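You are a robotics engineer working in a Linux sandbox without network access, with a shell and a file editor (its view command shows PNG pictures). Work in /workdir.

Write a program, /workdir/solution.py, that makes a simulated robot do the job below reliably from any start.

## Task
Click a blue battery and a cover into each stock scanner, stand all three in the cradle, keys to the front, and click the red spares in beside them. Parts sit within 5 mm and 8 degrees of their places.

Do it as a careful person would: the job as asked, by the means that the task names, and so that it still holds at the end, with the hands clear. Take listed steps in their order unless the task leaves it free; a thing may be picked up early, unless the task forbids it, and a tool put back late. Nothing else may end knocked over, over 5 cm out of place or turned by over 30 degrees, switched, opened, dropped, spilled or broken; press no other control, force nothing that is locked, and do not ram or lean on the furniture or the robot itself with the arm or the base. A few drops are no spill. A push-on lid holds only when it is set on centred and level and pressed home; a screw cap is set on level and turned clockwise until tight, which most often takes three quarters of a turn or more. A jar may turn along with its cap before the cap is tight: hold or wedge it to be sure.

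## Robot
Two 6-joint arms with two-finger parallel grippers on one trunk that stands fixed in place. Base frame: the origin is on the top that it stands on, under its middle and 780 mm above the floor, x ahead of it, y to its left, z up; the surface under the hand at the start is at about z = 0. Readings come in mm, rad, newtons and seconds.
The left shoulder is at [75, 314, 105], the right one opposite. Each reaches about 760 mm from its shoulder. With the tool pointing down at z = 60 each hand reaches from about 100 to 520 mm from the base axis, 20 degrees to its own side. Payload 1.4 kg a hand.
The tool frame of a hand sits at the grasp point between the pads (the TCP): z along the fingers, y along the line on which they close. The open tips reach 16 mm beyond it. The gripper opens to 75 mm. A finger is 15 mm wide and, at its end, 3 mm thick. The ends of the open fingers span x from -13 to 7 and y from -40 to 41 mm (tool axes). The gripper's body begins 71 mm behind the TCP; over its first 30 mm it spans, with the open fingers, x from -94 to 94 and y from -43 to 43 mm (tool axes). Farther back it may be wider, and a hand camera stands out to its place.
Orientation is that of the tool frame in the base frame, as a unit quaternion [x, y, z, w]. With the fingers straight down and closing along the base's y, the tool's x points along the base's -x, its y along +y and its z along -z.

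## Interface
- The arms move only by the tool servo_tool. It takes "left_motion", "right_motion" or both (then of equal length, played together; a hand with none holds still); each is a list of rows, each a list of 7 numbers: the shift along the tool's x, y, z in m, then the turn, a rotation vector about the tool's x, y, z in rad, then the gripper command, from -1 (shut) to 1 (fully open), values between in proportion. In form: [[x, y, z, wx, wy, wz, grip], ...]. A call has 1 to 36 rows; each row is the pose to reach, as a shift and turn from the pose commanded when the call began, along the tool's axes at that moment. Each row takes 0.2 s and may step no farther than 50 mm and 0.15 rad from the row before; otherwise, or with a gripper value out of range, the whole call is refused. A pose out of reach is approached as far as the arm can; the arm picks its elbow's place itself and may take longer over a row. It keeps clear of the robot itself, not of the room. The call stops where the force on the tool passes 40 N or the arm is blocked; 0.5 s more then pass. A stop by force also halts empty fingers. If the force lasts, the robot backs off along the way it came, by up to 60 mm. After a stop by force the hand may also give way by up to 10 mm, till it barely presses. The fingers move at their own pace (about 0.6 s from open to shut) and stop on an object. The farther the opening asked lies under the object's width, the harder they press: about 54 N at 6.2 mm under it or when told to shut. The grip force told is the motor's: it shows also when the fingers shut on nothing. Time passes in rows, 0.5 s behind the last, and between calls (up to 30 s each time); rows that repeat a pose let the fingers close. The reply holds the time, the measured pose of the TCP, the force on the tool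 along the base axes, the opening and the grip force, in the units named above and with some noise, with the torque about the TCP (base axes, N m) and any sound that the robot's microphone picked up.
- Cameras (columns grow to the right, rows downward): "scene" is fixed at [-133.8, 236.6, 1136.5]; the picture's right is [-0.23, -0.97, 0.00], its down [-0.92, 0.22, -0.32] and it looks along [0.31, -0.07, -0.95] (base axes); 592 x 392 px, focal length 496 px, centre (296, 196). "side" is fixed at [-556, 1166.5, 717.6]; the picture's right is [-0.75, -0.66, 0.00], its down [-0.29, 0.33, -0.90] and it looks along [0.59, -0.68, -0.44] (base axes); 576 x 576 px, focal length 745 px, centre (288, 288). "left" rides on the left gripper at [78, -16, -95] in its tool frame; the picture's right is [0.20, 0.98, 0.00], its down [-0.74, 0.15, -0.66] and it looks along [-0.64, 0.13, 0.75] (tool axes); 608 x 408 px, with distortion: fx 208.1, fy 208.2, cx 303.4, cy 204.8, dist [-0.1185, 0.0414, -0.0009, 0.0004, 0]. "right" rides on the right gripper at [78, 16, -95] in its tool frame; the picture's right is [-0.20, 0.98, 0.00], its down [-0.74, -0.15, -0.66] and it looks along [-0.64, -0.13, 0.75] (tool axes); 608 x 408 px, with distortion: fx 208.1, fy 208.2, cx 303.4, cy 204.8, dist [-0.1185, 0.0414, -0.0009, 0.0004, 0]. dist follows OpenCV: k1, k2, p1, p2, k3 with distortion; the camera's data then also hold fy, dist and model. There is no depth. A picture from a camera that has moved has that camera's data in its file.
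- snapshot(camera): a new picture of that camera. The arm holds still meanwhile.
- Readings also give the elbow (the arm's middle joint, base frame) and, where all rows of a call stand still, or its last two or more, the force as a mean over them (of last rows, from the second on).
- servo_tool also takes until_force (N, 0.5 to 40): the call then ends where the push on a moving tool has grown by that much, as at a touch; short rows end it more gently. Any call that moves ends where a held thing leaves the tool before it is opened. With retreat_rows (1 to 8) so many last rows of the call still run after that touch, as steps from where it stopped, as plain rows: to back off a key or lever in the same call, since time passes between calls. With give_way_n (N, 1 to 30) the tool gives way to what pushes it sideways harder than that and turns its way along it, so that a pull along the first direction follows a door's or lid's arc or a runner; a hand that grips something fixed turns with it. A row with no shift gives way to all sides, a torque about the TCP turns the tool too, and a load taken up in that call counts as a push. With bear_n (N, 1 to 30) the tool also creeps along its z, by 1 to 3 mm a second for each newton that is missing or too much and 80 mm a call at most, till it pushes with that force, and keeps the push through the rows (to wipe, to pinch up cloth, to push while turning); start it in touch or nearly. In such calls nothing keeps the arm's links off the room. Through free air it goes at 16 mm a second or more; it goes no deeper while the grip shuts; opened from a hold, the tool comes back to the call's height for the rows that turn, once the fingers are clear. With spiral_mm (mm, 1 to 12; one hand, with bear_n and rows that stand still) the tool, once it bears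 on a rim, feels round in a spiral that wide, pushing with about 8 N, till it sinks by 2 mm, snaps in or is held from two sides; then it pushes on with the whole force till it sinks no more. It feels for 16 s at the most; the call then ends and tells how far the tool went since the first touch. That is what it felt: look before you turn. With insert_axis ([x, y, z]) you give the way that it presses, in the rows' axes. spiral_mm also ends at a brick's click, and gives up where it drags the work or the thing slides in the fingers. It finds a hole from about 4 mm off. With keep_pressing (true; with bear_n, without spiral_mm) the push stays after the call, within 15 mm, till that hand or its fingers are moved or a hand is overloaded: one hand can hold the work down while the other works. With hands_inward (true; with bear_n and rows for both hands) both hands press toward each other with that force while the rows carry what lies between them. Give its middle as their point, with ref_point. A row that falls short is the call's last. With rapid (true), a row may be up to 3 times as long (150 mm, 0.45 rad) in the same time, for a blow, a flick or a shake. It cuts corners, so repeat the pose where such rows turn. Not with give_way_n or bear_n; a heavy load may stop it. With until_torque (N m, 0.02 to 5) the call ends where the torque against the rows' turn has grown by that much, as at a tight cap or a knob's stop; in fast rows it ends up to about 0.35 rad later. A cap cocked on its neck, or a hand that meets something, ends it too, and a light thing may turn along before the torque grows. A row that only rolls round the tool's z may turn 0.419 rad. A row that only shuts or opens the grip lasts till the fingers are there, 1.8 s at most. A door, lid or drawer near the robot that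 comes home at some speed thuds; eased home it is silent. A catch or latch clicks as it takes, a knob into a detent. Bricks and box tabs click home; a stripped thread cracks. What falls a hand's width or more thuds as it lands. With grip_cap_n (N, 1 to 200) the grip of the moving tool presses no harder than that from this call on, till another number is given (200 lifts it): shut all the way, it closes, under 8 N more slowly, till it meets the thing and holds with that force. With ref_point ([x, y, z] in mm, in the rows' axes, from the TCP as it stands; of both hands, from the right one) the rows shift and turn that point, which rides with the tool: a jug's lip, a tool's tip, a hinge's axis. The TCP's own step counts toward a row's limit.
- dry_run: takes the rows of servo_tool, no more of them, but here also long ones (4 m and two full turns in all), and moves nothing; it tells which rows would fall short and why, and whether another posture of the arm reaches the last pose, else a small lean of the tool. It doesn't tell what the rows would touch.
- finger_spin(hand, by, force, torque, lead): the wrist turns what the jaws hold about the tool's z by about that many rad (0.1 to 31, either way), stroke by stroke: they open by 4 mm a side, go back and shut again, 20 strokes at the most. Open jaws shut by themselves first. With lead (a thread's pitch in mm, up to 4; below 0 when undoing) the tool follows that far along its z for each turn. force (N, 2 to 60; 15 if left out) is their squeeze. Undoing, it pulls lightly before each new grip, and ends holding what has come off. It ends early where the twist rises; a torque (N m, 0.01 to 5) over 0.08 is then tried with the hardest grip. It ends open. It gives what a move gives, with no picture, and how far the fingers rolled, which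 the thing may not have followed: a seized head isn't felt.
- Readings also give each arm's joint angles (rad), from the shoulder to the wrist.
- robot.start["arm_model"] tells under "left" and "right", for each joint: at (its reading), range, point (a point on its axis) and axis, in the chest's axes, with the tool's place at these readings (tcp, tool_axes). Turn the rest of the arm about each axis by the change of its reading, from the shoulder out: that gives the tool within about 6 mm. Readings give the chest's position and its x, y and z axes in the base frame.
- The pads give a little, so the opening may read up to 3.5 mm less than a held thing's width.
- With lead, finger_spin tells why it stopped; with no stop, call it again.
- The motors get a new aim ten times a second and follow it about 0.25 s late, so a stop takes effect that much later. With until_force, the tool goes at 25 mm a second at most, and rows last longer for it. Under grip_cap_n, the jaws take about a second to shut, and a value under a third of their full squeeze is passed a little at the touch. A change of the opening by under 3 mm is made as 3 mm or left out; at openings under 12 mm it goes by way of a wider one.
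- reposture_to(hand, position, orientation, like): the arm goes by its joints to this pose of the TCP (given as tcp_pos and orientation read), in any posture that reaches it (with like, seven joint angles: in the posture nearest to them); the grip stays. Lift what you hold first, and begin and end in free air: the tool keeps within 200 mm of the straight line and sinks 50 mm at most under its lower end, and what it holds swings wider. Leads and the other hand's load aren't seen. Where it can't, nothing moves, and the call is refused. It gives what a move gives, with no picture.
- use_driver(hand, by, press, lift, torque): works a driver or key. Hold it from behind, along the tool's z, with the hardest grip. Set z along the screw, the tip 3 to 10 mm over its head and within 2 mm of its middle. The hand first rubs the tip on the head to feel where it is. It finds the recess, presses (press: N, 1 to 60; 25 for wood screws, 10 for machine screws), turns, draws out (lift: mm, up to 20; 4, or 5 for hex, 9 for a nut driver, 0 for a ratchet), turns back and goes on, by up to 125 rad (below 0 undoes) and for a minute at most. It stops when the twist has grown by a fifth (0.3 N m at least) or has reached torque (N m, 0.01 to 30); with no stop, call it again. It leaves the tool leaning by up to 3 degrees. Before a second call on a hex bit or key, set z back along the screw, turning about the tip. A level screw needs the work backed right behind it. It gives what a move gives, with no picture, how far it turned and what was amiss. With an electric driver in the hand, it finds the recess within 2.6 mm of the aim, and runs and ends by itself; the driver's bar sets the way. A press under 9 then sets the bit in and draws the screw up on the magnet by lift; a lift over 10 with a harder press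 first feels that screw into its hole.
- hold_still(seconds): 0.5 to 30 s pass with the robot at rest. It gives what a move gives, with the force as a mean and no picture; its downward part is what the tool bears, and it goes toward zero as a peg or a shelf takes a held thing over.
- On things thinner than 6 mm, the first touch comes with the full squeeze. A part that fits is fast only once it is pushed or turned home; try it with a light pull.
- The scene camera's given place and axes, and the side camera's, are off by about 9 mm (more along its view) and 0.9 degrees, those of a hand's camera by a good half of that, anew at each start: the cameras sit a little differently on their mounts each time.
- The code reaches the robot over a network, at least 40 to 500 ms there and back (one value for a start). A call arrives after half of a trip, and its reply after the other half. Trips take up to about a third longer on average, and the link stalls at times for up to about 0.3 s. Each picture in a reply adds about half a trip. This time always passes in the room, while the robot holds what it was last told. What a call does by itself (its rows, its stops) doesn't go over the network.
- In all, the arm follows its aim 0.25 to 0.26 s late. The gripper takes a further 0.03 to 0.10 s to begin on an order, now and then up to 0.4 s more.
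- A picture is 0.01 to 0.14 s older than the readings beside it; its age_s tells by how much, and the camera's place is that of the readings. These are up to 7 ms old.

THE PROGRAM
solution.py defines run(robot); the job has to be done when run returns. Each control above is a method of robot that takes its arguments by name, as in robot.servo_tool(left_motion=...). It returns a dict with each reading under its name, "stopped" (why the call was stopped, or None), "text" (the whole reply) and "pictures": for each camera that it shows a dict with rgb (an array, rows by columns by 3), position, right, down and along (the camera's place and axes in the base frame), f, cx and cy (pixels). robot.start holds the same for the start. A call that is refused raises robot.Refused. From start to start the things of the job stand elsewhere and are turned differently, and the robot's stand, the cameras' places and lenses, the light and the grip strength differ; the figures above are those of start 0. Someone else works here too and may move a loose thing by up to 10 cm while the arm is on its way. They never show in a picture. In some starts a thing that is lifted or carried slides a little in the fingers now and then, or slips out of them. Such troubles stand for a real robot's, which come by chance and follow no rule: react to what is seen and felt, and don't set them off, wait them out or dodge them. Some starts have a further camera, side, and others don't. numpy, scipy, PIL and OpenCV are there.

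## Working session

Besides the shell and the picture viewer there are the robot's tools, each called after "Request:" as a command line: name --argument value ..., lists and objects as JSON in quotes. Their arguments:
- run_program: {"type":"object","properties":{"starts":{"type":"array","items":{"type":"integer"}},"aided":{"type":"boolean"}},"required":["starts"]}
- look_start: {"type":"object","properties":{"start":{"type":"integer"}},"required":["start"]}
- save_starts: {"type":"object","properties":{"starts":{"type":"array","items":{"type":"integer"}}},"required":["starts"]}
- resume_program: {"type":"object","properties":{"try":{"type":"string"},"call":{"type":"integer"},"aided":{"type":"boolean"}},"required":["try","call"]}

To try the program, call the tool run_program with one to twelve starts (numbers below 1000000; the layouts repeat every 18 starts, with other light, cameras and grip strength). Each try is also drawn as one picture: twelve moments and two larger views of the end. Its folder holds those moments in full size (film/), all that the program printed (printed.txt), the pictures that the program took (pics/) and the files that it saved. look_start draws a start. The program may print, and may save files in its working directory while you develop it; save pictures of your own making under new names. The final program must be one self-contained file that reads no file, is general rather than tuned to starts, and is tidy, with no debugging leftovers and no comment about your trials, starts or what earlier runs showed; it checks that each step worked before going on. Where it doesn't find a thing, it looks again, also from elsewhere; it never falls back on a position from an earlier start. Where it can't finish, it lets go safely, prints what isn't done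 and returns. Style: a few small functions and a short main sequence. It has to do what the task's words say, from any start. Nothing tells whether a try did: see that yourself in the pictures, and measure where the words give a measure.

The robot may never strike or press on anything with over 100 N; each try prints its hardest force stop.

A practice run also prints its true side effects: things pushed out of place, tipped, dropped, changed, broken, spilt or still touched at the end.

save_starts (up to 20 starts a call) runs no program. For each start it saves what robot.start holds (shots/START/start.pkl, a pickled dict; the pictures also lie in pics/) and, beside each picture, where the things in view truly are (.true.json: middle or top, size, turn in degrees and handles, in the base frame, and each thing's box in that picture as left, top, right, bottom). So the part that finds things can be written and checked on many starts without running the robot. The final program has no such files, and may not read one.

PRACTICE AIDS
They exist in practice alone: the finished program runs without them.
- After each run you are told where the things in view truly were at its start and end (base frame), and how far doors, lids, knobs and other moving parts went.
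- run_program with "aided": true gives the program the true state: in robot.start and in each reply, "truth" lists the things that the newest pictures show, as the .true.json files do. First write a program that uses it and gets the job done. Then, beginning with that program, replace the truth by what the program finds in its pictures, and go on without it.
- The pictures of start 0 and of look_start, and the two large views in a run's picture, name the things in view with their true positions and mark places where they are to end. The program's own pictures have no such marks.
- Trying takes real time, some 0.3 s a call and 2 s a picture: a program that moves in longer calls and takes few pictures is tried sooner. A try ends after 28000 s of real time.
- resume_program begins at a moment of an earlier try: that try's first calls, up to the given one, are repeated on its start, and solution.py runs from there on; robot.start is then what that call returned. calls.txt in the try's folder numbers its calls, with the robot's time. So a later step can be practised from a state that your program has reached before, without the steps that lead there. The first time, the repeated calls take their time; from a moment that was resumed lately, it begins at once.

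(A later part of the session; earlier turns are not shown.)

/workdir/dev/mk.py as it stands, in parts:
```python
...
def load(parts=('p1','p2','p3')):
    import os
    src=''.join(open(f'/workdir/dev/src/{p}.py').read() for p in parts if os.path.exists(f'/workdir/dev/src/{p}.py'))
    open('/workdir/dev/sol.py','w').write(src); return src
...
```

Request:
resume_program --try "019_start6" --call 174 --aided true

```text
start 6: the program ran to its end; ended at 452 s after 116 calls; force stops 0; side effects: battery is still touched; picture: runs/020_start6/film.png
truly, at the start (base frame, mm): stock scanner middle [425.0, 535.0, 21.0], turned -88.0 degrees; stock scanner middle [423.0, 635.0, 21.0], turned -93.0 degrees; stock scanner middle [263.0, 585.0, 21.0], turned -89.0 degrees; scanner battery middle [217.0, -160.0, 15.0], turned -87.0 degrees; scanner battery middle [219.0, -240.0, 15.0], turned -94.0 degrees; scanner battery middle [289.0, -153.0, 15.0], turned 94.0 degrees; spare battery middle [301.0, -240.0, 18.0], turned -92.0 degrees; spare battery middle [381.0, -160.0, 18.0], turned -85.0 degrees; battery cover middle [381.0, -245.0, 17.0], turned -90.0 degrees; battery cover middle [467.0, -162.0, 17.0], turned -90.0 degrees; battery cover middle [469.0, -245.0, 17.0], turned -90.0 degrees; rubber stamp middle [250.0, -320.0, 39.0], turned -90.0 degrees; price checker middle [612.0, -345.0, 104.0], turned -90.0 degrees; block of goods-in forms middle [265.0, -460.0, 5.0], turned -90.0 degrees; scanner cradle middle [243.0, 270.0, 30.0], turned -90.0 degrees; shampoo bottle middle [655.0, -181.0, 160.0], turned -88.0 degrees
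truly, at the end (base frame, mm): stock scanner middle [425.0, 535.0, 21.0], turned -88.0 degrees; stock scanner middle [423.0, 635.0, 21.0], turned -93.0 degrees; stock scanner middle [258.0, 191.0, 110.0], turned -92.0 degrees; scanner battery middle [273.0, 191.0, 120.0], turned 88.0 degrees; scanner battery middle [219.0, -240.0, 15.0], turned -94.0 degrees; scanner battery middle [289.0, -153.0, 15.0], turned 94.0 degrees; spare battery middle [247.0, 113.0, 50.0], turned -91.0 degrees; spare battery middle [381.0, -160.0, 18.0], turned -85.0 degrees; battery cover middle [378.0, -241.0, 17.0], turned 91.0 degrees; battery cover middle [467.0, -162.0, 17.0], turned -90.0 degrees; battery cover middle [275.0, 191.0, 120.0], turned 88.0 degrees; scanner cradle middle [250.0, 201.0, 44.0], turned -92.0 degrees; kit board middle [345.0, 200.0, 4.0], turned -90.0 degrees; leaflet middle [408.0, 237.0, 133.0], turned -89.0 degrees; lab beaker middle [395.0, 725.0, 48.0], turned -180.0 degrees; conditioner bottle middle [584.0, 131.0, 161.0], turned -90.0 degrees
pocket 0 None [('ner', [249.0, 405.0, 95.0], 93, -90.0), ('ery', [264.0, 405.0, 106.0], 93, 90.0), ('ver', [266.0, 405.0, 106.0], 93, 90.0)]
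pocket 1 None [('ner', [250.0, 329.0, 95.0], 94, -90.0), ('ery', [265.0, 329.0, 106.0], 94, 90.0), ('ver', [267.0, 329.0, 106.0], 94, 90.0)]
pocket 2 None [('ner', [250.0, 256.0, 95.0], 94, -90.0), ('ery', [266.0, 256.0, 106.0], 94, 90.0), ('ver', [268.0, 256.0, 106.0], 94, 90.0), ('dle', [243.0, 270.0, 30.0], 0, -90.0)]
bay 0 12 None [('ery', [243.0, 182.0, 30.0], 0, -89.0)]
bay 0 20 None [('ery', [243.0, 182.0, 30.0], 0, -89.0)]
bay 0 30 None [('ery', [243.0, 182.0, 30.0], 0, -89.0)]
bay 1 12 None [('ery', [249.0, 127.0, 30.0], 0, -91.0)]
bay 1 20 None [('ery', [249.0, 127.0, 30.0], 0, -91.0)]
bay 1 30 None [('ery', [249.0, 127.0, 30.0], 0, -91.0)]
```

```bash
cd /workdir; grep -n "" runs/020_start6/dev.txt | sed -n '18,200p' | cut -d: -f2- | cut -c1-250 | sed 's/insert_axis[^]]*]/ax/' | grep -v keys
```

```text
[208] look cradle True share 0.86 [258.5 263.5   5.8  -1.4] moved [ 0.9 -1.3 -0.6  0.1] res [ 0.   0.  -0.   0.2  0.   0. ] dq [ 1.  -0.2 -0.4 -3.1 -1.1  1.6]
[213]     left t=329 {'until_force': 8} p [248.3, 398.7, 148.6] F [-0.4, -1.2, -0.8] w 53.5 | stopped in row 5 (left hand): TOUCH
[214]     left t=332 {'bear_n': 28, 'ax} p [252.0, 398.1, 142.3] F [-2.0, 0.5, 26.3] w 53.5 | 
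[219] inhand 0.96 [-2.4 -0.5 -3.3 -0.5  4.  -0.3] sd [0.2 0.1 0.3 0.6 0.2 0.1]
[219] look cradle True share 0.91 [258.5 263.7   5.9  -1.4] moved [ 0.   0.2  0.  -0. ] res [-0.  0. -0. -0.  0. -0.] dq [ 1.  -0.2 -0.4 -3.1 -1.2  1.7]
[222]     left t=342 {'until_force': 8} p [246.5, 328.7, 146.7] F [0.0, 0.3, -0.4] w 53.5 | stopped in row 5 (left hand): TOUCH
[223]     left t=345 {'bear_n': 28, 'ax} p [253.0, 328.8, 140.1] F [-5.0, -0.8, 26.1] w 53.5 | 
[228] inhand 1.00 [-2.5  0.2 -3.5 -0.1  4.4  0.2] sd [0.1 0.1 0.3 0.6 0.2 0.1]
[228] look cradle True share 0.98 [259.3 264.4   5.8  -1.5] moved [ 0.7  0.7 -0.1 -0.1] res [-0.   0.  -0.  -0.2  0.1 -0. ] dq [ 1.2 -0.1 -0.4 -3.  -1.3  1.8]
[232]     left t=356 {'until_force': 8} p [248.2, 261.7, 145.3] F [-1.0, 0.0, 0.1] w 53.5 | stopped in row 5 (left hand): TOUCH
[233]     left t=360 {'bear_n': 28, 'ax} p [255.3, 262.2, 138.6] F [-7.2, -1.6, 25.3] w 53.5 | 
[241] look red spare True share 0.96 [ 300.6 -248.4    6.7   -4.1] moved [-0.1  2.7  0.  -0.3] res [ 0.1 -0.  -0.  -0.8 -0.8 -0.5] dq [-3.1 -0.1  0.2  1.  -0.2  3.1]
[243] look red spare True share 0.92 [ 300.3 -247.     7.2   -4.2] moved [-0.4  1.4  0.5 -0.1] res [ 0.  -0.1  0.  -0.6 -0.2 -0.1] dq [-3.3  0.1  0.2  1.  -0.5  3.1]
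[245]     right t=378 {'until_force': 12} p [302.6, -232.9, 42.0] F [-0.4, -0.1, -0.6] w 71.7 | stopped in row 2 (right hand): TOUCH
[249] look red spare True share 0.86 [ 299.8 -246.4    7.2   -4.4] moved [-0.5  0.6  0.  -0.2] res [ 0.   0.2 -0.1  0.  -0.4 -0.3] dq [-3.2  0.2  0.1  1.1 -0.4  3.2]
[250] width 55.2 58.8 vs plan [-0.6  0.5 -0.2 -0.  -0.1 -0.4]
[251] inhand 0.76 [ 1.1  1.  -0.2 -0.6 -0.1 -0.5] sd [0.2 0.6 0.2 0.3 0.4 0.7]
[253] inhand 0.66 [ 0.2 -0.2  0.1  0.2 -0.4  0. ] sd [0.2 0.4 0.2 0.4 0.5 0.7]
[255] inhand 0.92 [-0.1 -0.6  0.  -0.6  0.  -0.1] sd [0.2 0.4 0.2 0.3 0.4 0.7]
[255] lost 0.48936170212765956
[255] look cradle True share 0.49 [259.7 266.1   6.6  -1.8] moved [ 0.4  1.2  1.2 -0.3] res [ 0.   0.1 -0.1 -0.2 -0.  -0. ] dq [-2.7  0.5  0.9  1.8 -0.4  2.8]
[258] inhand 0.89 [ 0.  -0.2  0.1 -0.1 -0.1 -0.2] sd [0.2 0.4 0.2 0.3 0.4 0.7]
[258] lost 0.5029940119760479
[258] look cradle True share 0.50 [260.5 266.4   7.   -1.7] moved [0.8 0.2 0.4 0.1] res [-0.  -0.  -0.  -0.1  0.3  0. ] dq [-2.5  0.4  0.9  1.6 -0.4  2.6]
[260]     right t=397 {'until_force': 5} p [242.3, 194.9, 59.9] F [0.2, -0.8, -0.1] w 55.2 | stopped in row 1 (right hand): TOUCH
[260] rel [-1.3  0.6  4.7  0.4  0.6 -0. ]
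[261]     right t=399 {'bear_n': 8, 'spiral_mm': 4, 'ax} p [241.7, 195.8, 55.1] F [-3.0, -4.1, -1.2] w 54.9 | the right tool went since the first touch: [-0.6, 0.1, -1.0] / hea
[262]     right t=402 {'bear_n': 12, 'ax} p [241.9, 195.5, 53.1] F [-2.3, -5.4, 12.3] w 54.9 | 
[264]     right t=405 {'bear_n': 20, 'ax} p [241.6, 195.8, 51.8] F [-2.9, -8.3, 18.7] w 54.9 | 
[266]     right t=408 {'bear_n': 30, 'ax} p [241.7, 194.7, 45.2] F [-4.5, -12.2, 27.3] w 54.9 | 
[270] inhand 0.65 [-0.1 -0.8  0.6 -0.5  0.1  0. ] sd [0.2 0.4 0.2 0.4 0.5 0.8]
[270] lost 0.41843971631205673
[270] look cradle True share 0.42 [265.5 275.8   2.1  -1.2] moved [ 4.8  9.6 -4.9  0.5] res [-0.2 -0.2  0.1 -0.   0.5  0.1] dq [-2.6  0.2  0.6  1.3  0.1  2.5]
[276] inhand 0.76 [ 0.4  0.2  1.  -3.9  0.1  0.2] sd [0.2 0.4 0.1 0.3 0.4 0.9]
[276] lost 0.5047619047619047
[276] look cradle True share 0.50 [272.5 272.7   7.2  -3.7] moved [ 7.  -3.   5.1 -2.5] res [ 0.2  0.4 -0.1  0.1 -0.4 -0. ] dq [-2.6  0.2  0.7  1.4 -0.2  2.7]
[282]     right t=424 {'until_force': 5} p [251.1, 141.7, 54.2] F [-0.9, 3.4, -4.7] w 55.2 | stopped in row 2 (right hand): TOUCH
[282] rel [ 2.2  6.1  4.3  1.4 -0.7 -0.7]
[283]     right t=441 {'bear_n': 8, 'spiral_mm': 4, 'ax} p [251.0, 139.9, 55.5] F [-1.5, 6.3, -5.3] w 54.9 | the right tool went since the first touch: [-0.6, -1.8, 0.4]
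[284]     right t=444 {'bear_n': 12, 'ax} p [251.1, 139.4, 54.6] F [-2.7, 3.9, -1.2] w 54.9 | 
[286]     right t=448 {'bear_n': 20, 'ax} p [250.6, 139.3, 52.7] F [-4.6, -2.4, 9.1] w 54.9 | 
[288]     right t=451 {'bear_n': 30, 'ax} p [250.6, 139.4, 51.3] F [-6.5, -7.5, 15.9] w 54.9 | 
[290] cpu 6.3425097169999995
```

View /workdir/runs/020_start6/film.png

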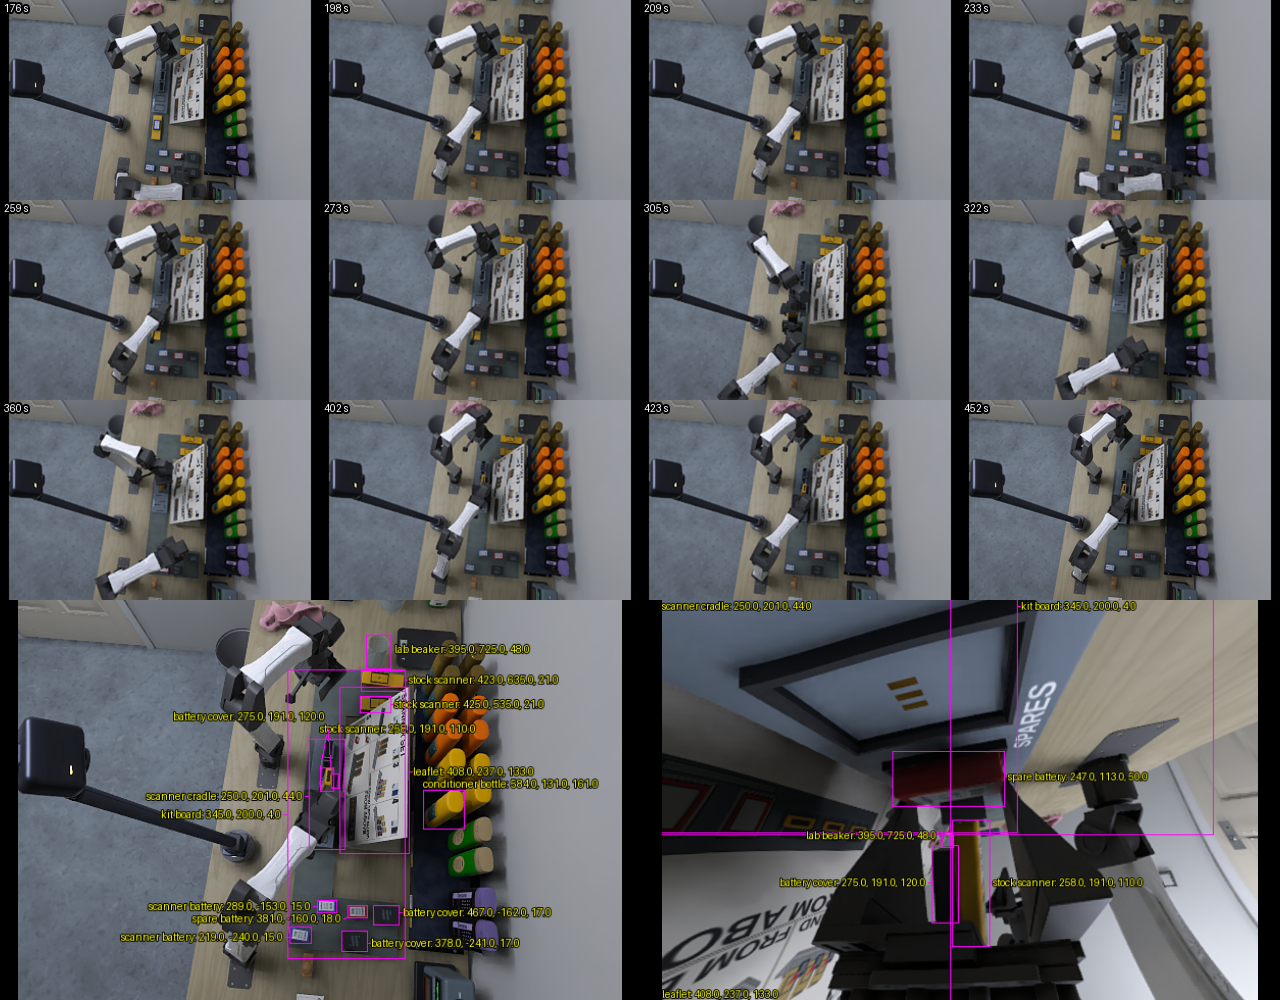

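```bash
cd /workdir/dev
python3 - <<'E'
import json,glob,numpy as np
for s in range(18):
    T={}
    for f in glob.glob(f'/workdir/shots/{s}/pics/*.true.json'):
        d=json.load(open(f)); d=d if isinstance(d,list) else d.get('things',d)
        for t in d: T[(t['name'],tuple(t['centre']))]=t
    T=list(T.values())
    if s==0: print(T[0])
    cr=[t for t in T if 'cradle' in t['name']]
    sc=[t for t in T if t['name']=='stock scanner']
    o=[t for t in T if t['name'] not in ('stock scanner','scanner battery','spare battery','battery cover','scanner cradle','kit board') and 'bottle' not in t['name'] and t['centre'][0]<600]
    print(s,'cr',[t['centre'][:2] for t in cr],'sc',[(*map(int,t['centre'][:2]),int(t['yaw'])) for t in sc],'|',[(t['name'][:9],*map(int,t['centre'][:2]),*[int(x) for x in t['size']]) for t in o])
E
```

```text
{'name': 'stock scanner', 'centre': [425.0, 535.0, 21.0], 'size': [54.0, 150.0, 25.0], 'yaw': -88.0, 'tilt': 0, 'foot_top_z': [8.0, 33.0], 'box': [275, 212, 323, 278]}Traceback (most recent call last):
  File "<stdin>", line 12, in <module>
KeyError: 'size'
```

```bash
cd /workdir; ls; ls dev dev/src; cat dev/mk.py; wc -l dev/src/*
```

```text
dev
pics
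runs
shots
solution.py
start0
dev:
ba0.py
cov.pkl
dv.py
e1.py
e2.py
errs.pkl
lib0.py
mk.py
mounts.pkl
sol.py
src
t1.py
t10.py
t11.py
t12.py
t13.py
t14.py
t15.py
t16.py
t17.py
t18.py
t19.py
t2.py
t20.py
t21.py
t22.py
t23.py
t24.py
t25.py
t26.py
t3.py
t4.py
t5.py
t6.py
t7.py
t8.py
t9.py
vis0.py

dev/src:
p1.py
p2.py
p3.py
tail.py
x1.py
x2.py
x3.py
import sys,types
def load(parts=('p1','p2','p3')):
    import os
    src=''.join(open(f'/workdir/dev/src/{p}.py').read() for p in parts if os.path.exists(f'/workdir/dev/src/{p}.py'))
    open('/workdir/dev/sol.py','w').write(src); return src
if __name__=='__main__':
    src=load()
    for t in sys.argv[1:]: src+='\n'+open(f'/workdir/dev/src/{t}.py').read()
    open('/workdir/solution.py','w').write(src)
  300 dev/src/p1.py
  273 dev/src/p2.py
  143 dev/src/p3.py
   92 dev/src/tail.py
  109 dev/src/x1.py
   34 dev/src/x2.py
   30 dev/src/x3.py
  981 total
```

```bash
cd /workdir; cat dev/src/p1.py
```

```text
"""Fits batteries and covers to the stock scanners, stands them in the cradle, adds the spares.

Lengths are in mm. A pose is a 4x4 matrix; a small motion is a shift and a rotation vector.
A part's own frame has x along its length, z up and the origin in the middle of its underside.
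"""
import functools
import itertools

import cv2
import numpy as np
from scipy.ndimage import gaussian_filter1d, maximum_filter, maximum_filter1d
from scipy.sparse.csgraph import dijkstra
from scipy.spatial.distance import pdist, squareform
from scipy.spatial.transform import Rotation

X, Y, Z = np.eye(3)
DEG = np.pi / 180
inv, norm = np.linalg.inv, np.linalg.norm
RANDOM = np.random.default_rng(0)


class Trouble(Exception):
    """A step did not work out; it may be tried again."""


# ---------------------------------------------------------------- geometry

def pose(shift=(0, 0, 0), turn=(0, 0, 0)):
    T = np.eye(4)
    T[:3, :3] = Rotation.from_rotvec(turn).as_matrix()
    T[:3, 3] = shift
    return T


def motion(T):
    return np.r_[T[:3, 3], Rotation.from_matrix(T[:3, :3]).as_rotvec()]


def moved(T, step):
    return T @ pose(step[:3], step[3:])


def apply(T, points):
    return np.asarray(points, float) @ np.swapaxes(T[..., :3, :3], -1, -2) + T[..., None, :3, 3]


def cross_matrix(v):
    return np.cross(np.eye(3), v)


def adjoint(T):
    R = T[:3, :3]
    return np.block([[R, cross_matrix(T[:3, 3]) @ R], [np.zeros((3, 3)), R]])


def unit(v):
    return v / (norm(v, axis=-1, keepdims=True) + 1e-12)


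def heading(v):
    return np.arctan2(v[1], v[0]) / DEG


def flat(place, yaw=0):
    return pose(place, Z * yaw * DEG)


def hand_pose(place, yaw=0, tilt=0):
    """Fingers down, then raised by tilt toward the heading yaw; the camera is behind them."""
    return flat(place, yaw) @ pose(turn=Y * (180 - tilt) * DEG)


def gap(a, b):
    """Distance in mm and angle in degrees between two poses."""
    step = motion(inv(a) @ b)
    return norm(step[:3]), norm(step[3:]) / DEG


def corners(low, high):
    return np.array(list(itertools.product(*zip(low, high))), float)


def box(T, low, high):
    """An obstacle: the pose of its middle and its half size."""
    return T @ pose(np.add(low, high) / 2), np.subtract(high, low) / 2


def distance(points, boxes):
    """Signed distance of each point from the nearest box."""
    beyond = np.array([np.abs(apply(inv(T), points)) - half for T, half in boxes])
    return (norm(np.maximum(beyond, 0), axis=-1) + np.minimum(beyond.max(-1), 0)).min(0)


# ---------------------------------------------------------------- arms

class Arm:
    """One arm, with a running estimate of how far its joints are from their readings."""

    JOINTS = [0, 1, 3, 4, 5, 6]
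    STEADY_ERROR = np.array([.6, .9, .9, 1.5, 1.8, 1.5]) * DEG
    POSTURE_ERROR = np.array([.3, .3, .3, .5, .6, .5]) * DEG

    def __init__(self, robot, side):
        self.robot, self.side, self.reply = robot, side, robot.start
        model, chest = robot.start["arm_model"][side], np.array(robot.start["chest position"])
        self.zero, self.limits, pivots, axes = (
            np.array(model[key], float)[self.JOINTS] for key in ("at", "range", "point", "axis"))
        self.pivots, self.axes = pivots + chest, unit(axes)
        self.twists = np.zeros((6, 4, 4))
        self.twists[:, :3, :3] = [cross_matrix(axis) for axis in self.axes]
        self.twists[:, :3, 3] = np.cross(self.pivots, self.axes)
        self.home = pose(model["tcp"] + chest,
                         Rotation.from_matrix(np.transpose(model["tool_axes"])).as_rotvec())
        camera = robot.start["pictures"][side]
        axes = np.transpose([camera[key] for key in ("right", "down", "along")])
        self.mount = inv(self.reading) @ pose(camera["position"],
                                              Rotation.from_matrix(axes).as_rotvec())
        self.errors, self.checked_at = np.zeros((2, 6)), self.value("joint angles")
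        self.opening, self.load, self.clicks = 75., None, 0

    def value(self, name):
        return np.array(self.reply[f"{self.side}_{name}"], float)

    @property
    def reading(self):
        return pose(self.value("tcp_pos"), Rotation.from_quat(self.value("orientation")).as_rotvec())

    @property
    def nearness(self):
        """How much of the error found in the last checked posture holds in the present one."""
        return np.exp(-norm(self.value("joint angles") - self.checked_at))

    @property
    def offsets(self):
        return self.errors[0] + self.errors[1] * self.nearness

    @property
    def joints(self):
        return self.value("joint angles")[self.JOINTS] + self.offsets

    @property
    def tool(self):
        return inv(self.to_reading(self.joints)) @ self.reading

    def to_reading(self, joints):
        return self.forward(joints - self.offsets) @ inv(self.forward(joints))

    def bearing(self, place):
        return heading(np.subtract(place[:2], self.pivots[0, :2]))

    def around(self, bearing, radius, height):
        return apply(flat((*self.pivots[0, :2], 0), bearing), [(radius, 0, height)])[0]

    def links(self, joints):
        angles = np.moveaxis(joints - self.zero, -1, 0)[..., None, None]
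        turns = [np.eye(4) + np.sin(a) * K + (1 - np.cos(a)) * (K @ K)
                 for a, K in zip(angles, self.twists)]
        return list(itertools.accumulate(turns, np.matmul))

    def forward(self, joints):
        return self.links(joints)[-1] @ self.home

    def jacobian(self, joints):
        return np.transpose([adjoint(link) @ np.r_[K[:3, 3], axis]
                             for link, K, axis in zip(self.links(joints), self.twists, self.axes)])

    def solve(self, target, joints=None):
        """The joint angles that come nearest to a pose, and by how many mm they miss it."""
        if joints is None:
            joints = np.array([self.bearing(target[:3, 3]) * DEG * self.axes[0, 2],
                               .3, 1.5, 1.2, 1.57, 0])
        weights = np.array([1, 1, 1, 200, 200, 200])
        for _ in range(40):
            T = self.forward(joints)
            miss = weights * motion(inv(T) @ target)
            if norm(miss) < .01:
                break
            A = weights[:, None] * (adjoint(inv(T)) @ self.jacobian(joints))
            step = np.linalg.solve(A.T @ A + 100 * np.eye(6), A.T @ miss)
            joints = np.clip(joints + step / max(1, 2 * np.abs(step).max()),
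                             self.limits[:, 0] + .03 + self.offsets,
                             self.limits[:, 1] - .03 + self.offsets)
        return joints, norm(miss)

    def reaches(self, *targets):
        return all(self.solve(target)[1] < 1 for target in targets)

    def clearance(self, joints, boxes, opening=None):
        """For each posture, the least room between the boxes and the arm, hand and load."""
        half = (self.opening if opening is None else opening) / 2
        hand = [(x, side * y, z, radius) for side in (-1, 1) for x, y, z, radius in (
            (-3, half, 9, 7), (-8, half, -15, 12), (-5, half + 8, -40, 12),
            (-38, half + 8, -45, 12), (-5, half + 15, -62, 13), (-40, half + 15, -62, 13),
            (-74, half + 12, -66, 13), (-80, 33, -86, 16), (-10, 33, -86, 16),
            (85, 16, -100, 16), (-44, 0, -150 + 25 * side, 38))]
        load = apply(self.load.in_hand, self.load.kind.hull) if self.load else np.zeros((1, 3))
        hand, links = np.array([(*point, 0) for point in load] + hand), self.links(joints)
        forearm = np.linspace(self.pivots[2], self.pivots[3], 5)
        points = np.concatenate([apply(links[5] @ self.home, hand[:, :3]), apply(links[2], forearm),
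                                 apply(links[3], self.pivots[4:5])], axis=-2)
        room = distance(points, boxes) - np.r_[hand[:, 3], 40, 30, 30, 30, 45, 50]
        from_base = norm(points[..., :len(load), :2] - self.pivots[0, :2], axis=-1) - 70
        return np.minimum(room.min(-1), from_base.min(-1))

    def route(self, goal, boxes, margin=22):
        """A short chain of postures that keeps the margin, or as much as its ends allow."""
        start = self.joints
        nodes, weights = [start, goal], np.array([1, 1, 1, .5, .5, .2])
        ends = [(self.forward(q)[:3, 3], self.clearance(q, boxes)) for q in nodes]

        def roomy(postures):
            places = self.forward(postures)[..., :3, 3]
            allowed = [room - 2 + norm(places - end, axis=-1) / 8 for end, room in ends]
            return np.all(self.clearance(postures, boxes) >= np.minimum(margin, np.min(allowed, 0)))

        @functools.cache
        def free(a, b):
            count = int(norm((nodes[a] - nodes[b]) * weights) * 30) + 3
            return roomy(np.linspace(nodes[a], nodes[b], count))

        def shortest():
            lengths = squareform(pdist(nodes * weights) + .1)
            while (before := dijkstra(lengths, indices=1, return_predecessors=True)[1])[0] >= 0:
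                chain = [0]
                while chain[-1] != 1:
                    chain.append(before[chain[-1]])
                blocked = [leg for leg in zip(chain, chain[1:]) if not free(*sorted(leg))]
                if not blocked:
                    return [nodes[k] for k in chain]
                lengths[blocked[0]] = lengths[blocked[0][::-1]] = 0

        if free(0, 1):
            return nodes
        for spread in (0, 20, 40, 60, 90, 120):
            for share, (up, back) in itertools.product(
                    np.linspace(0, 1, 7), ((35, 0), (90, 0), (90, 80), (90, 160), (140, 120))):
                between = start + share * (goal - start)
                T = self.forward(between) @ flat(0 * Z, RANDOM.normal(0, spread / 2))
                T[:3, 3] += (up * Z - back * unit((T[:3, 3] - self.pivots[0]) * (1, 1, 0))
                             + RANDOM.normal(0, spread, 3) * (1, 1, .4))
                via, _ = self.solve(T, between)
                if roomy(via):
                    nodes.append(via)
            if chain := shortest():
                return chain
        raise Trouble(f"the {self.side} arm has no free way")

    def send(self, steps, **options):
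        """Play steps (poses seen from the tool as it stands) and return why they were stopped."""
        grip = self.opening / 37.5 - 1
        rows = [[*map(float, motion(step) * (1e-3, 1e-3, 1e-3, 1, 1, 1)), grip] for step in steps]
        self.reply = self.robot.servo_tool(**{f"{self.side}_motion": rows}, **options)
        self.clicks += "snap" in str(self.reply.get("heard"))
        return self.reply["stopped"]

    def follow(self, readings):
        origin = self.reading
        for first in range(0, len(readings), 35):
            part = readings[first:first + 35]
            stopped = self.send([inv(origin) @ T for T in (*part, part[-1])])
            if stopped:
                raise Trouble(f"the {self.side} arm was stopped: {stopped}")
            origin = part[-1]

    def travel(self, target, boxes):
        """Go to a pose through free air, or as near to it as the arm can."""
        chain = self.route(self.solve(target)[0], boxes)
        path = np.vstack([np.linspace(a, b, 60) for a, b in zip(chain, chain[1:])])
        poses = self.forward(path - self.offsets)
        rows = np.cumsum([0] + [max(np.divide(gap(a, b), (28, 5.5)))
                                for a, b in zip(poses, poses[1:])])
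        eased = (1 - np.cos(np.linspace(0, np.pi, int(rows[-1] * np.pi / 2) + 3)[1:])) / 2
        path = np.transpose([np.interp(eased * rows[-1], rows, angle) for angle in path.T])
        self.follow(list(self.forward(path - self.offsets)))

    def line(self, target, stride=15, **options):
        """Go straight to a pose; returns why the move was stopped, if it was."""
        goal = self.to_reading(self.solve(target, self.joints)[0]) @ target
        step = motion(inv(self.reading) @ goal)
        count = min(35, int(max(norm(step[:3]) / stride, norm(step[3:]) / .08)) + 1)
        return self.send([moved(np.eye(4), step * min(1, k / count))
                          for k in range(1, count + 2)], **options)

    def settle(self, target, within=1.):
        """Go straight to a pose and take out what friction and sag leave over."""
        for _ in range(5):
            stopped = self.line(target)
            if stopped:
                raise Trouble(f"the {self.side} arm was stopped: {stopped}")
            off, turned = gap(self.tool, target)
            if off < within and turned < .8 * within:
                break

    def shift(self, by, **options):
        return self.line(pose(by) @ self.tool, **options)

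    def grip(self, opening):
        self.opening = float(opening)
        self.send([np.eye(4)])
        return float(self.value("width"))
```

```bash
cd /workdir; cat dev/src/p2.py
```

```text
# ---------------------------------------------------------------- what the parts look like

LIGHT, YELLOW, BLUE, RED, WHITE = np.array(
    [(2, 2, 2), (3, 3, -6), (-3, -3, 6), (6, -3, -3), (0, 6, 0)]) / 6
EDGE = np.dtype([("point", float, 3), ("along", float, 3), ("face", float, 3), ("side", float, 3),
                 ("colour", float, 3), ("outline", bool), ("radius", float), ("room", float)])


def edge(a, b, count, face, side, colour, outline=False, radius=0, room=99):
    """Points from a to b where the colour falls off toward side; room is the way to its like."""
    a, b = np.array(a, float), np.array(b, float)
    return [(a + (b - a) * (k + .5) / count, unit(b - a), face, side, colour, outline, radius, room)
            for k in range(count)]


def patch(middle, size, counts, colour, room):
    """The borders of a rectangle on an upward face."""
    found = []
    for (along, across), count, sign in (
            (*pair, sign) for pair in zip(((X, Y), (Y, X)), counts) for sign in (-1, 1)):
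        centre = middle + sign * across * (across[:2] @ size) / 2
        half = along * max((along[:2] @ size) / 2 - 1.5, .4)
        found += edge(centre - half, centre + half, count, Z, sign * across, colour, room=room)
    return found


def block(middle, size, counts, colour, radius=0, room=99):
    """The edges of a block, each of which counts where it lies on the block's outline."""
    half, found = np.array(size) / 2 - radius, []
    for (along, a, b), count in zip(((X, Y, Z), (Y, Z, X), (Z, X, Y)), counts):
        for face, side in itertools.product((a, -a), (b, -b)):
            centre, reach = middle + (face + side) * half, along * (along @ half - 2)
            found += edge(centre - reach, centre + reach, count, face, side, colour,
                          True, radius, room)
    return found


def well(floor):
    """The low black wall round a battery's seat."""
    found = []
    for sign in (-1, 1):
        found += block(floor + sign * 19 * Y + 1.8 * Z, (57.3, 2.8, 3.6), (14, 0, 0), -LIGHT, room=3)
        found += block(floor + sign * 30.05 * X + 1.8 * Z, (2.8, 35.2, 3.6), (0, 9, 0), -LIGHT, room=3)
    return found


def battery_edges(seat, colour, height):
    return (patch(seat + height * Z, (44.35, 26.3), (12, 8), WHITE, 3)
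            + block(seat + height / 2 * Z, (55, 33.3, height), (12, 8, 2), colour))


def cover_edges(seat):
    top = seat + (.5, 0, 18)
    stripes = [patch(top + 4.02 * k * X, (1.9, 28.2), (0, 3), LIGHT, 1.6) for k in range(-3, 4)]
    ends = [patch(top + 4.02 * k * X, (1.9, 28.2), (1, 0), LIGHT, 4) for k in range(-3, 4)]
    return (sum(stripes + ends, patch(top, (26, 28.2), (0, 7), LIGHT, 2.5))
            + block(seat + 9 * Z, (68.9, 47.4, 18), (14, 10, 2), -LIGHT))


def cradle_edges():
    rims = [patch(rim, (33.9, 68), (7, 12), LIGHT, 3) + patch(rim, (27.2, 61.3), (7, 12), -LIGHT, 3)
            for rim in POCKETS]
    return sum(rims + [well(bay) for bay in BAYS], [])


def card_edges():
    """The instruction card leans back; its origin is the middle of its front foot."""
    back, _, up = pose(turn=CARD_LEAN * Y)[:3, :3].T
    sides = [edge(s * 210 * Y + 3 * up, s * 210 * Y + 90 * up, 15, -back, s * Y, Z) for s in (-1, 1)]
    return sum(sides, edge(-205 * Y, 205 * Y, 30, -back, -up, Z))


class Kind:
    """A sort of part: its size, its edges and the turns in which it is looked for."""

    def __init__(self, name, size, edges, yaws, frame=np.eye(4)):
        self.name, self.size, self.yaws = name, np.array(size, float), yaws
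        self.edges = np.array(edges, EDGE)
        low, high = self.size * (-.5, -.5, 0), self.size * (.5, .5, 1)
        self.hull = np.vstack([corners(low * (k, 1, 1), high * (k, 1, 1)) for k in (1, 1 / 3)])
        self.solid = box(frame, low, high)


SEAT = np.array([-11.7, 0, 20.5])
BAYS = [np.array([0, y, 12.2]) for y in (-89, -151)]
POCKETS = [np.array([.5, y, 44]) for y in (134.8, 59.6, -15.5)]
CARD_LEAN = 30 * DEG
BODY = block(10.25 * Z, (149.55, 53.5, 20.5), (30, 12, 2), YELLOW, 4)

BATTERY = Kind("blue battery", (56, 34, 14), battery_edges(0 * Z, BLUE, 14), range(0, 180, 10))
SPARE = Kind("red spare", (56, 34, 19), battery_edges(0 * Z, RED, 19), range(0, 180, 10))
COVER = Kind("cover", (70, 48, 18), cover_edges(0 * Z), range(0, 180, 10))
EMPTY = Kind("scanner", (150, 54, 24), BODY + well(SEAT), range(0, 360, 5))
LOADED = Kind("scanner with battery", (150, 54, 35),
              BODY + battery_edges(SEAT + 3.6 * Z, BLUE, 10.4), range(0, 360, 5))
CLOSED = Kind("scanner with cover", (150, 54, 39), BODY + cover_edges(SEAT), range(0, 360, 5))
CRADLE = Kind("cradle", (100, 364, 44), cradle_edges(), range(-20, 21, 2))
CARD = Kind("card", (160, 420, 305), card_edges(), range(-20, 21, 2),
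            pose(turn=CARD_LEAN * Y) @ pose(80 * X))


def finger_edges(width):
    found, facing = [], np.array([.6, 0, -.8])
    for s in (-1, 1):
        for a, b, count, side in (((-17.5, 0, 5), (-44.9, 0, -35), 14, (-.3, -s, .3)),
                                  ((5, 3, 8), (5.9, 5.6, -10), 6, s * Y),
                                  ((5.9, 8.2, -18), (5.9, 18.1, -42), 10, s * Y),
                                  ((5, .5, 14), (5, 1.5, 14), 2, X + Z)):
            ends = (np.array([a, b]) + Y * width / 2) * (1, s, 1)
            found += edge(*ends, count, facing, side, -LIGHT)
    return np.array(found, EDGE)


def gripper_solids(width):
    """Corner points of convex pieces that make up the fingers and the gripper's body."""
    sections = [(16, -13, 7, 3), (-15, -32, 7, 8), (-38, -48, 7, 18), (-60, -88, 7, 30)]
    rings = [corners((back, 0, z), (front, thick, z)) + Y * width / 2
             for z, back, front, thick in sections]
    fingers = [np.vstack(pair) * (1, s, 1) for s in (-1, 1) for pair in zip(rings, rings[1:])]
    return fingers + [corners((-95, -70, -100), (7, 70, -58))]


# ---------------------------------------------------------------- pictures

class View:
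    """A picture of a hand camera. Poses here are in the camera's frame."""

    def __init__(self, picture):
        self.lens = {key: picture[key] for key in ("f", "fy", "cx", "cy", "dist")}
        self.image = cv2.GaussianBlur(np.float32(picture["rgb"]), (5, 5), .6)
        self.hidden = np.zeros(self.image.shape[:2], np.float32)

    def project(self, points):
        x, y = np.moveaxis(points[..., :2] / np.maximum(points[..., 2:], 1), -1, 0)
        k1, k2, p1, p2, k3 = self.lens["dist"]
        r = np.minimum(x * x + y * y, 25)
        bulge = 1 + r * (k1 + r * (k2 + r * k3))
        u = x * bulge + 2 * p1 * x * y + p2 * (r + 2 * x * x)
        v = y * bulge + 2 * p2 * x * y + p1 * (r + 2 * y * y)
        return np.stack([self.lens["f"] * u + self.lens["cx"],
                         self.lens["fy"] * v + self.lens["cy"]], -1)

    def hide(self, points):
        """Leave out the pixels that a convex solid covers."""
        outline = cv2.convexHull(np.int32(np.clip(self.project(points), -2000, 2000)))
        cv2.fillConvexPoly(self.hidden, outline, 1)
        cv2.polylines(self.hidden, [outline], True, 1, 5)

    def sample(self, pixels):
        """Colours at a grid of pixels, and whether each can be seen."""
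        pixels = np.float32(np.clip(pixels, -9, 2000))
        hidden = cv2.remap(self.hidden, pixels, None, cv2.INTER_LINEAR, borderValue=1)
        return cv2.remap(self.image, pixels, None, cv2.INTER_CUBIC), hidden < .1

    def lay_out(self, edges, T):
        """The edges that face the camera: their pixels, normals, scales and pose derivatives."""
        points = apply(T, edges["point"])
        along, face, side = (edges[key] @ T[:3, :3].T for key in ("along", "face", "side"))
        front, flank = (face * points).sum(1) < 0, (side * points).sum(1) < 0
        out = unit(np.cross(along, points))
        out *= np.sign((out * (side + face * edges["outline"][:, None])).sum(1))[:, None]
        points += out * edges["radius"][:, None]
        pixels = self.project(points)
        slopes = np.stack([self.project(points + .01 * e) - pixels for e in (X, Y, Z)], -1) * 100
        normal = unit(np.einsum("nij,nj->ni", slopes, along))[:, ::-1] * (1, -1)
        slope = np.einsum("ni,nij->nj", normal, slopes)
        sign = np.sign((slope * out).sum(1))[:, None]
        normal, slope = normal * sign, slope * sign
        scale = np.where(edges["outline"], (slope * out).sum(1), np.abs((slope * side).sum(1)))
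        seen = (np.where(edges["outline"], front != flank, front) & (points[:, 2] > 20)
                & (edges["room"] * scale > 1.4) & self.sample(pixels[None])[1][0])
        change = np.c_[slope, np.cross(points, slope)] @ adjoint(T)
        return edges[seen], pixels[seen], normal[seen], scale[seen], change[seen]

    def contrast(self, edges, pixels, normal, offsets):
        """How sharply each edge's colour falls at the offsets along its normal, and how bright."""
        def across(shift):
            line = pixels[:, None] + normal[:, None] * (offsets + shift)[:, None]
            samples = [self.sample(line + k * normal[:, None, ::-1] * (1, -1)) for k in (-1, 0, 1)]
            return np.mean([colour for colour, _ in samples], 0), samples[1][1]
        (inner, seen_inner), (outer, seen_outer) = across(-.5), across(.5)
        fall = np.einsum("nsc,nc->ns", inner - outer, edges["colour"]) * (seen_inner & seen_outer)
        return fall, (inner + outer).mean(2) / 2 + 15

    def snap(self, edges, T, spread, reach):
        """The best of many poses drawn round T, judged by the edges within reach pixels."""
        edges, pixels, normal, _, change = self.lay_out(edges, T)
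        if len(edges) < 12:
            return T
        fall, light = self.contrast(edges, pixels, normal, np.arange(-reach, reach + .1, .5))
        strength, best = np.tanh(np.maximum(fall / light - .015, 0) / .06), np.zeros(6)
        for blur, share in ((reach / 3, 1), (reach / 6, .4), (reach / 12, .15)):
            blurred = gaussian_filter1d(maximum_filter1d(strength, int(blur) | 1), blur / 2 + .5)
            steps = np.vstack([best, best + RANDOM.normal(size=(2500, 6)) * spread * share])
            cells = np.clip(np.rint(2 * (steps @ change.T + reach)), 0, 4 * reach).astype(int)
            best = steps[(blurred[np.arange(len(edges)), cells].mean(1)
                          - .01 * ((steps / spread) ** 2).sum(1)).argmax()]
        return moved(T, best)

    def refine(self, edges, T, prior, spread):
        """Fit a pose to the nearest edges. Returns it, its covariance and the share that match."""
        covariance = np.diag(spread ** 2)
        for reach in (3, 3, 2, 2, 1.5, 1.5):
            seen, pixels, normal, scale, change = self.lay_out(edges, T)
            if len(seen) < 20:
                return T, covariance, 0
            offsets = np.arange(-reach - .25, reach + .3, .25)
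            fall, light = self.contrast(seen, pixels, normal, offsets)
            near = np.abs(offsets) <= np.minimum(reach, seen["room"] * scale)[:, None]
            rows, peak = np.arange(len(seen)), np.where(near, fall, -999).argmax(1)
            a, b, c = (fall[rows, peak + k] for k in (-1, 0, 1))
            sharp = (b > .022 * light[rows, peak]) & (b >= a) & (b >= c)
            miss = offsets[peak] + (a - c) / np.minimum(a - 2 * b + c, -1e-6) / 8
            pull, step = motion(inv(T) @ prior) / spread ** 2, np.zeros(6)
            for _ in range(3):
                weight = sharp / (1 + ((miss - change @ step) * 4 / reach) ** 2) / .5 ** 2
                covariance = inv(change.T @ (weight[:, None] * change) + np.diag(spread ** -2))
                step = covariance @ (change.T @ (weight * miss) + pull)
            T = moved(T, step)
        match, crosswise = sharp & (np.abs(miss - change @ step) < .8), np.abs(seen["along"][:, 1]) > .9
        return T, covariance, min(match[which].sum() / max(which.sum(), least)
                                  for which, least in ((crosswise, 4), (~crosswise, 20)))

    def fit(self, edges, T, spread):
        """Find a part's pose near T; spread tells how far off T may be, in mm and degrees."""
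        spread = np.multiply(spread, (1, 1, 1, DEG, DEG, DEG))
        fits = [self.refine(edges, T, T, spread)]
        for reach in (14, 30):
            if fits[-1][2] < .85:
                near = self.snap(edges, self.snap(edges, T, spread, reach), spread / 3, 8)
                fits.append(self.refine(edges, near, T, spread))
        return max(fits, key=lambda fit: fit[2])

    def candidates(self, kind, floor, low, high, count):
        """Likely poses of a kind on the plane floor, within a rectangle of that plane."""
        cell, edges = 2, kind.edges[(kind.edges["room"] > 2) & (kind.edges["along"][:, 2] < .99)]
        outward = unit((edges["side"] + edges["face"] * edges["outline"][:, None])[:, :2])
        places = edges["point"][:, :2] + outward * edges["radius"][:, None]
        rim = int(norm(places, axis=1).max() / cell) + 2
        grid = np.stack(np.meshgrid(*(np.arange(a - rim * cell, b + rim * cell, cell)
                                      for a, b in zip(low, high)), 0), -1)[:, :, 0]
        rows, columns = np.subtract(grid.shape[:2], 2 * rim)

        @functools.cache
        def slopes(height, colour):
            colours, seen = self.sample(self.project(apply(floor, grid + height * Z)))
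            colours = cv2.GaussianBlur(colours, (5, 5), .8)
            fall = -np.stack(np.gradient(colours @ np.float32(colour))[::-1], -1)
            strength = np.tanh(norm(fall, axis=-1) / (colours.mean(2) + 15) / .05)
            return unit(fall), strength, cv2.erode(np.uint8(seen), np.ones((5, 5))) > 0

        groups = {}
        for one, normal, place in zip(edges, outward, places):
            level = None if one["outline"] else round(one["point"][2] / 12)
            heights, spots = groups.setdefault((level, tuple(one["colour"]), *normal), (set(), set()))
            heights.add(round(one["point"][2] + one["radius"] * (one["face"] + one["side"])[2] / 2)
                        if level is None else 12 * level - 2)
            spots.add(tuple(place))
        scores = np.zeros((len(kind.yaws), rows, columns), np.float32)
        for score, yaw in zip(scores, kind.yaws):
            turn = np.float32(flat(0 * Z, yaw)[:2, :2])
            for (_, colour, *normal), (heights, spots) in groups.items():
                match = np.max([np.where(seen, strength * np.maximum(way @ (turn @ np.float32(normal)), 0) ** 4, .3)
                                for way, strength, seen in (slopes(z, colour) for z in heights)], 0)
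                match = cv2.blur(cv2.dilate(match, np.ones((3, 3))), (3, 3))
                for j, i in np.int32(np.rint(np.array(list(spots)) @ turn.T / cell)) + rim:
                    score += match[i:i + rows, j:j + columns]
        best = scores.max(0) / sum(len(spots) for _, spots in groups.values())
        peaks = np.argwhere((best == maximum_filter(best, 15)) & (best > .55))
        return [floor @ flat(grid[i + rim, j + rim], kind.yaws[scores[:, i, j].argmax()])
                for i, j in sorted(peaks, key=lambda peak: -best[tuple(peak)])[:count]]
```

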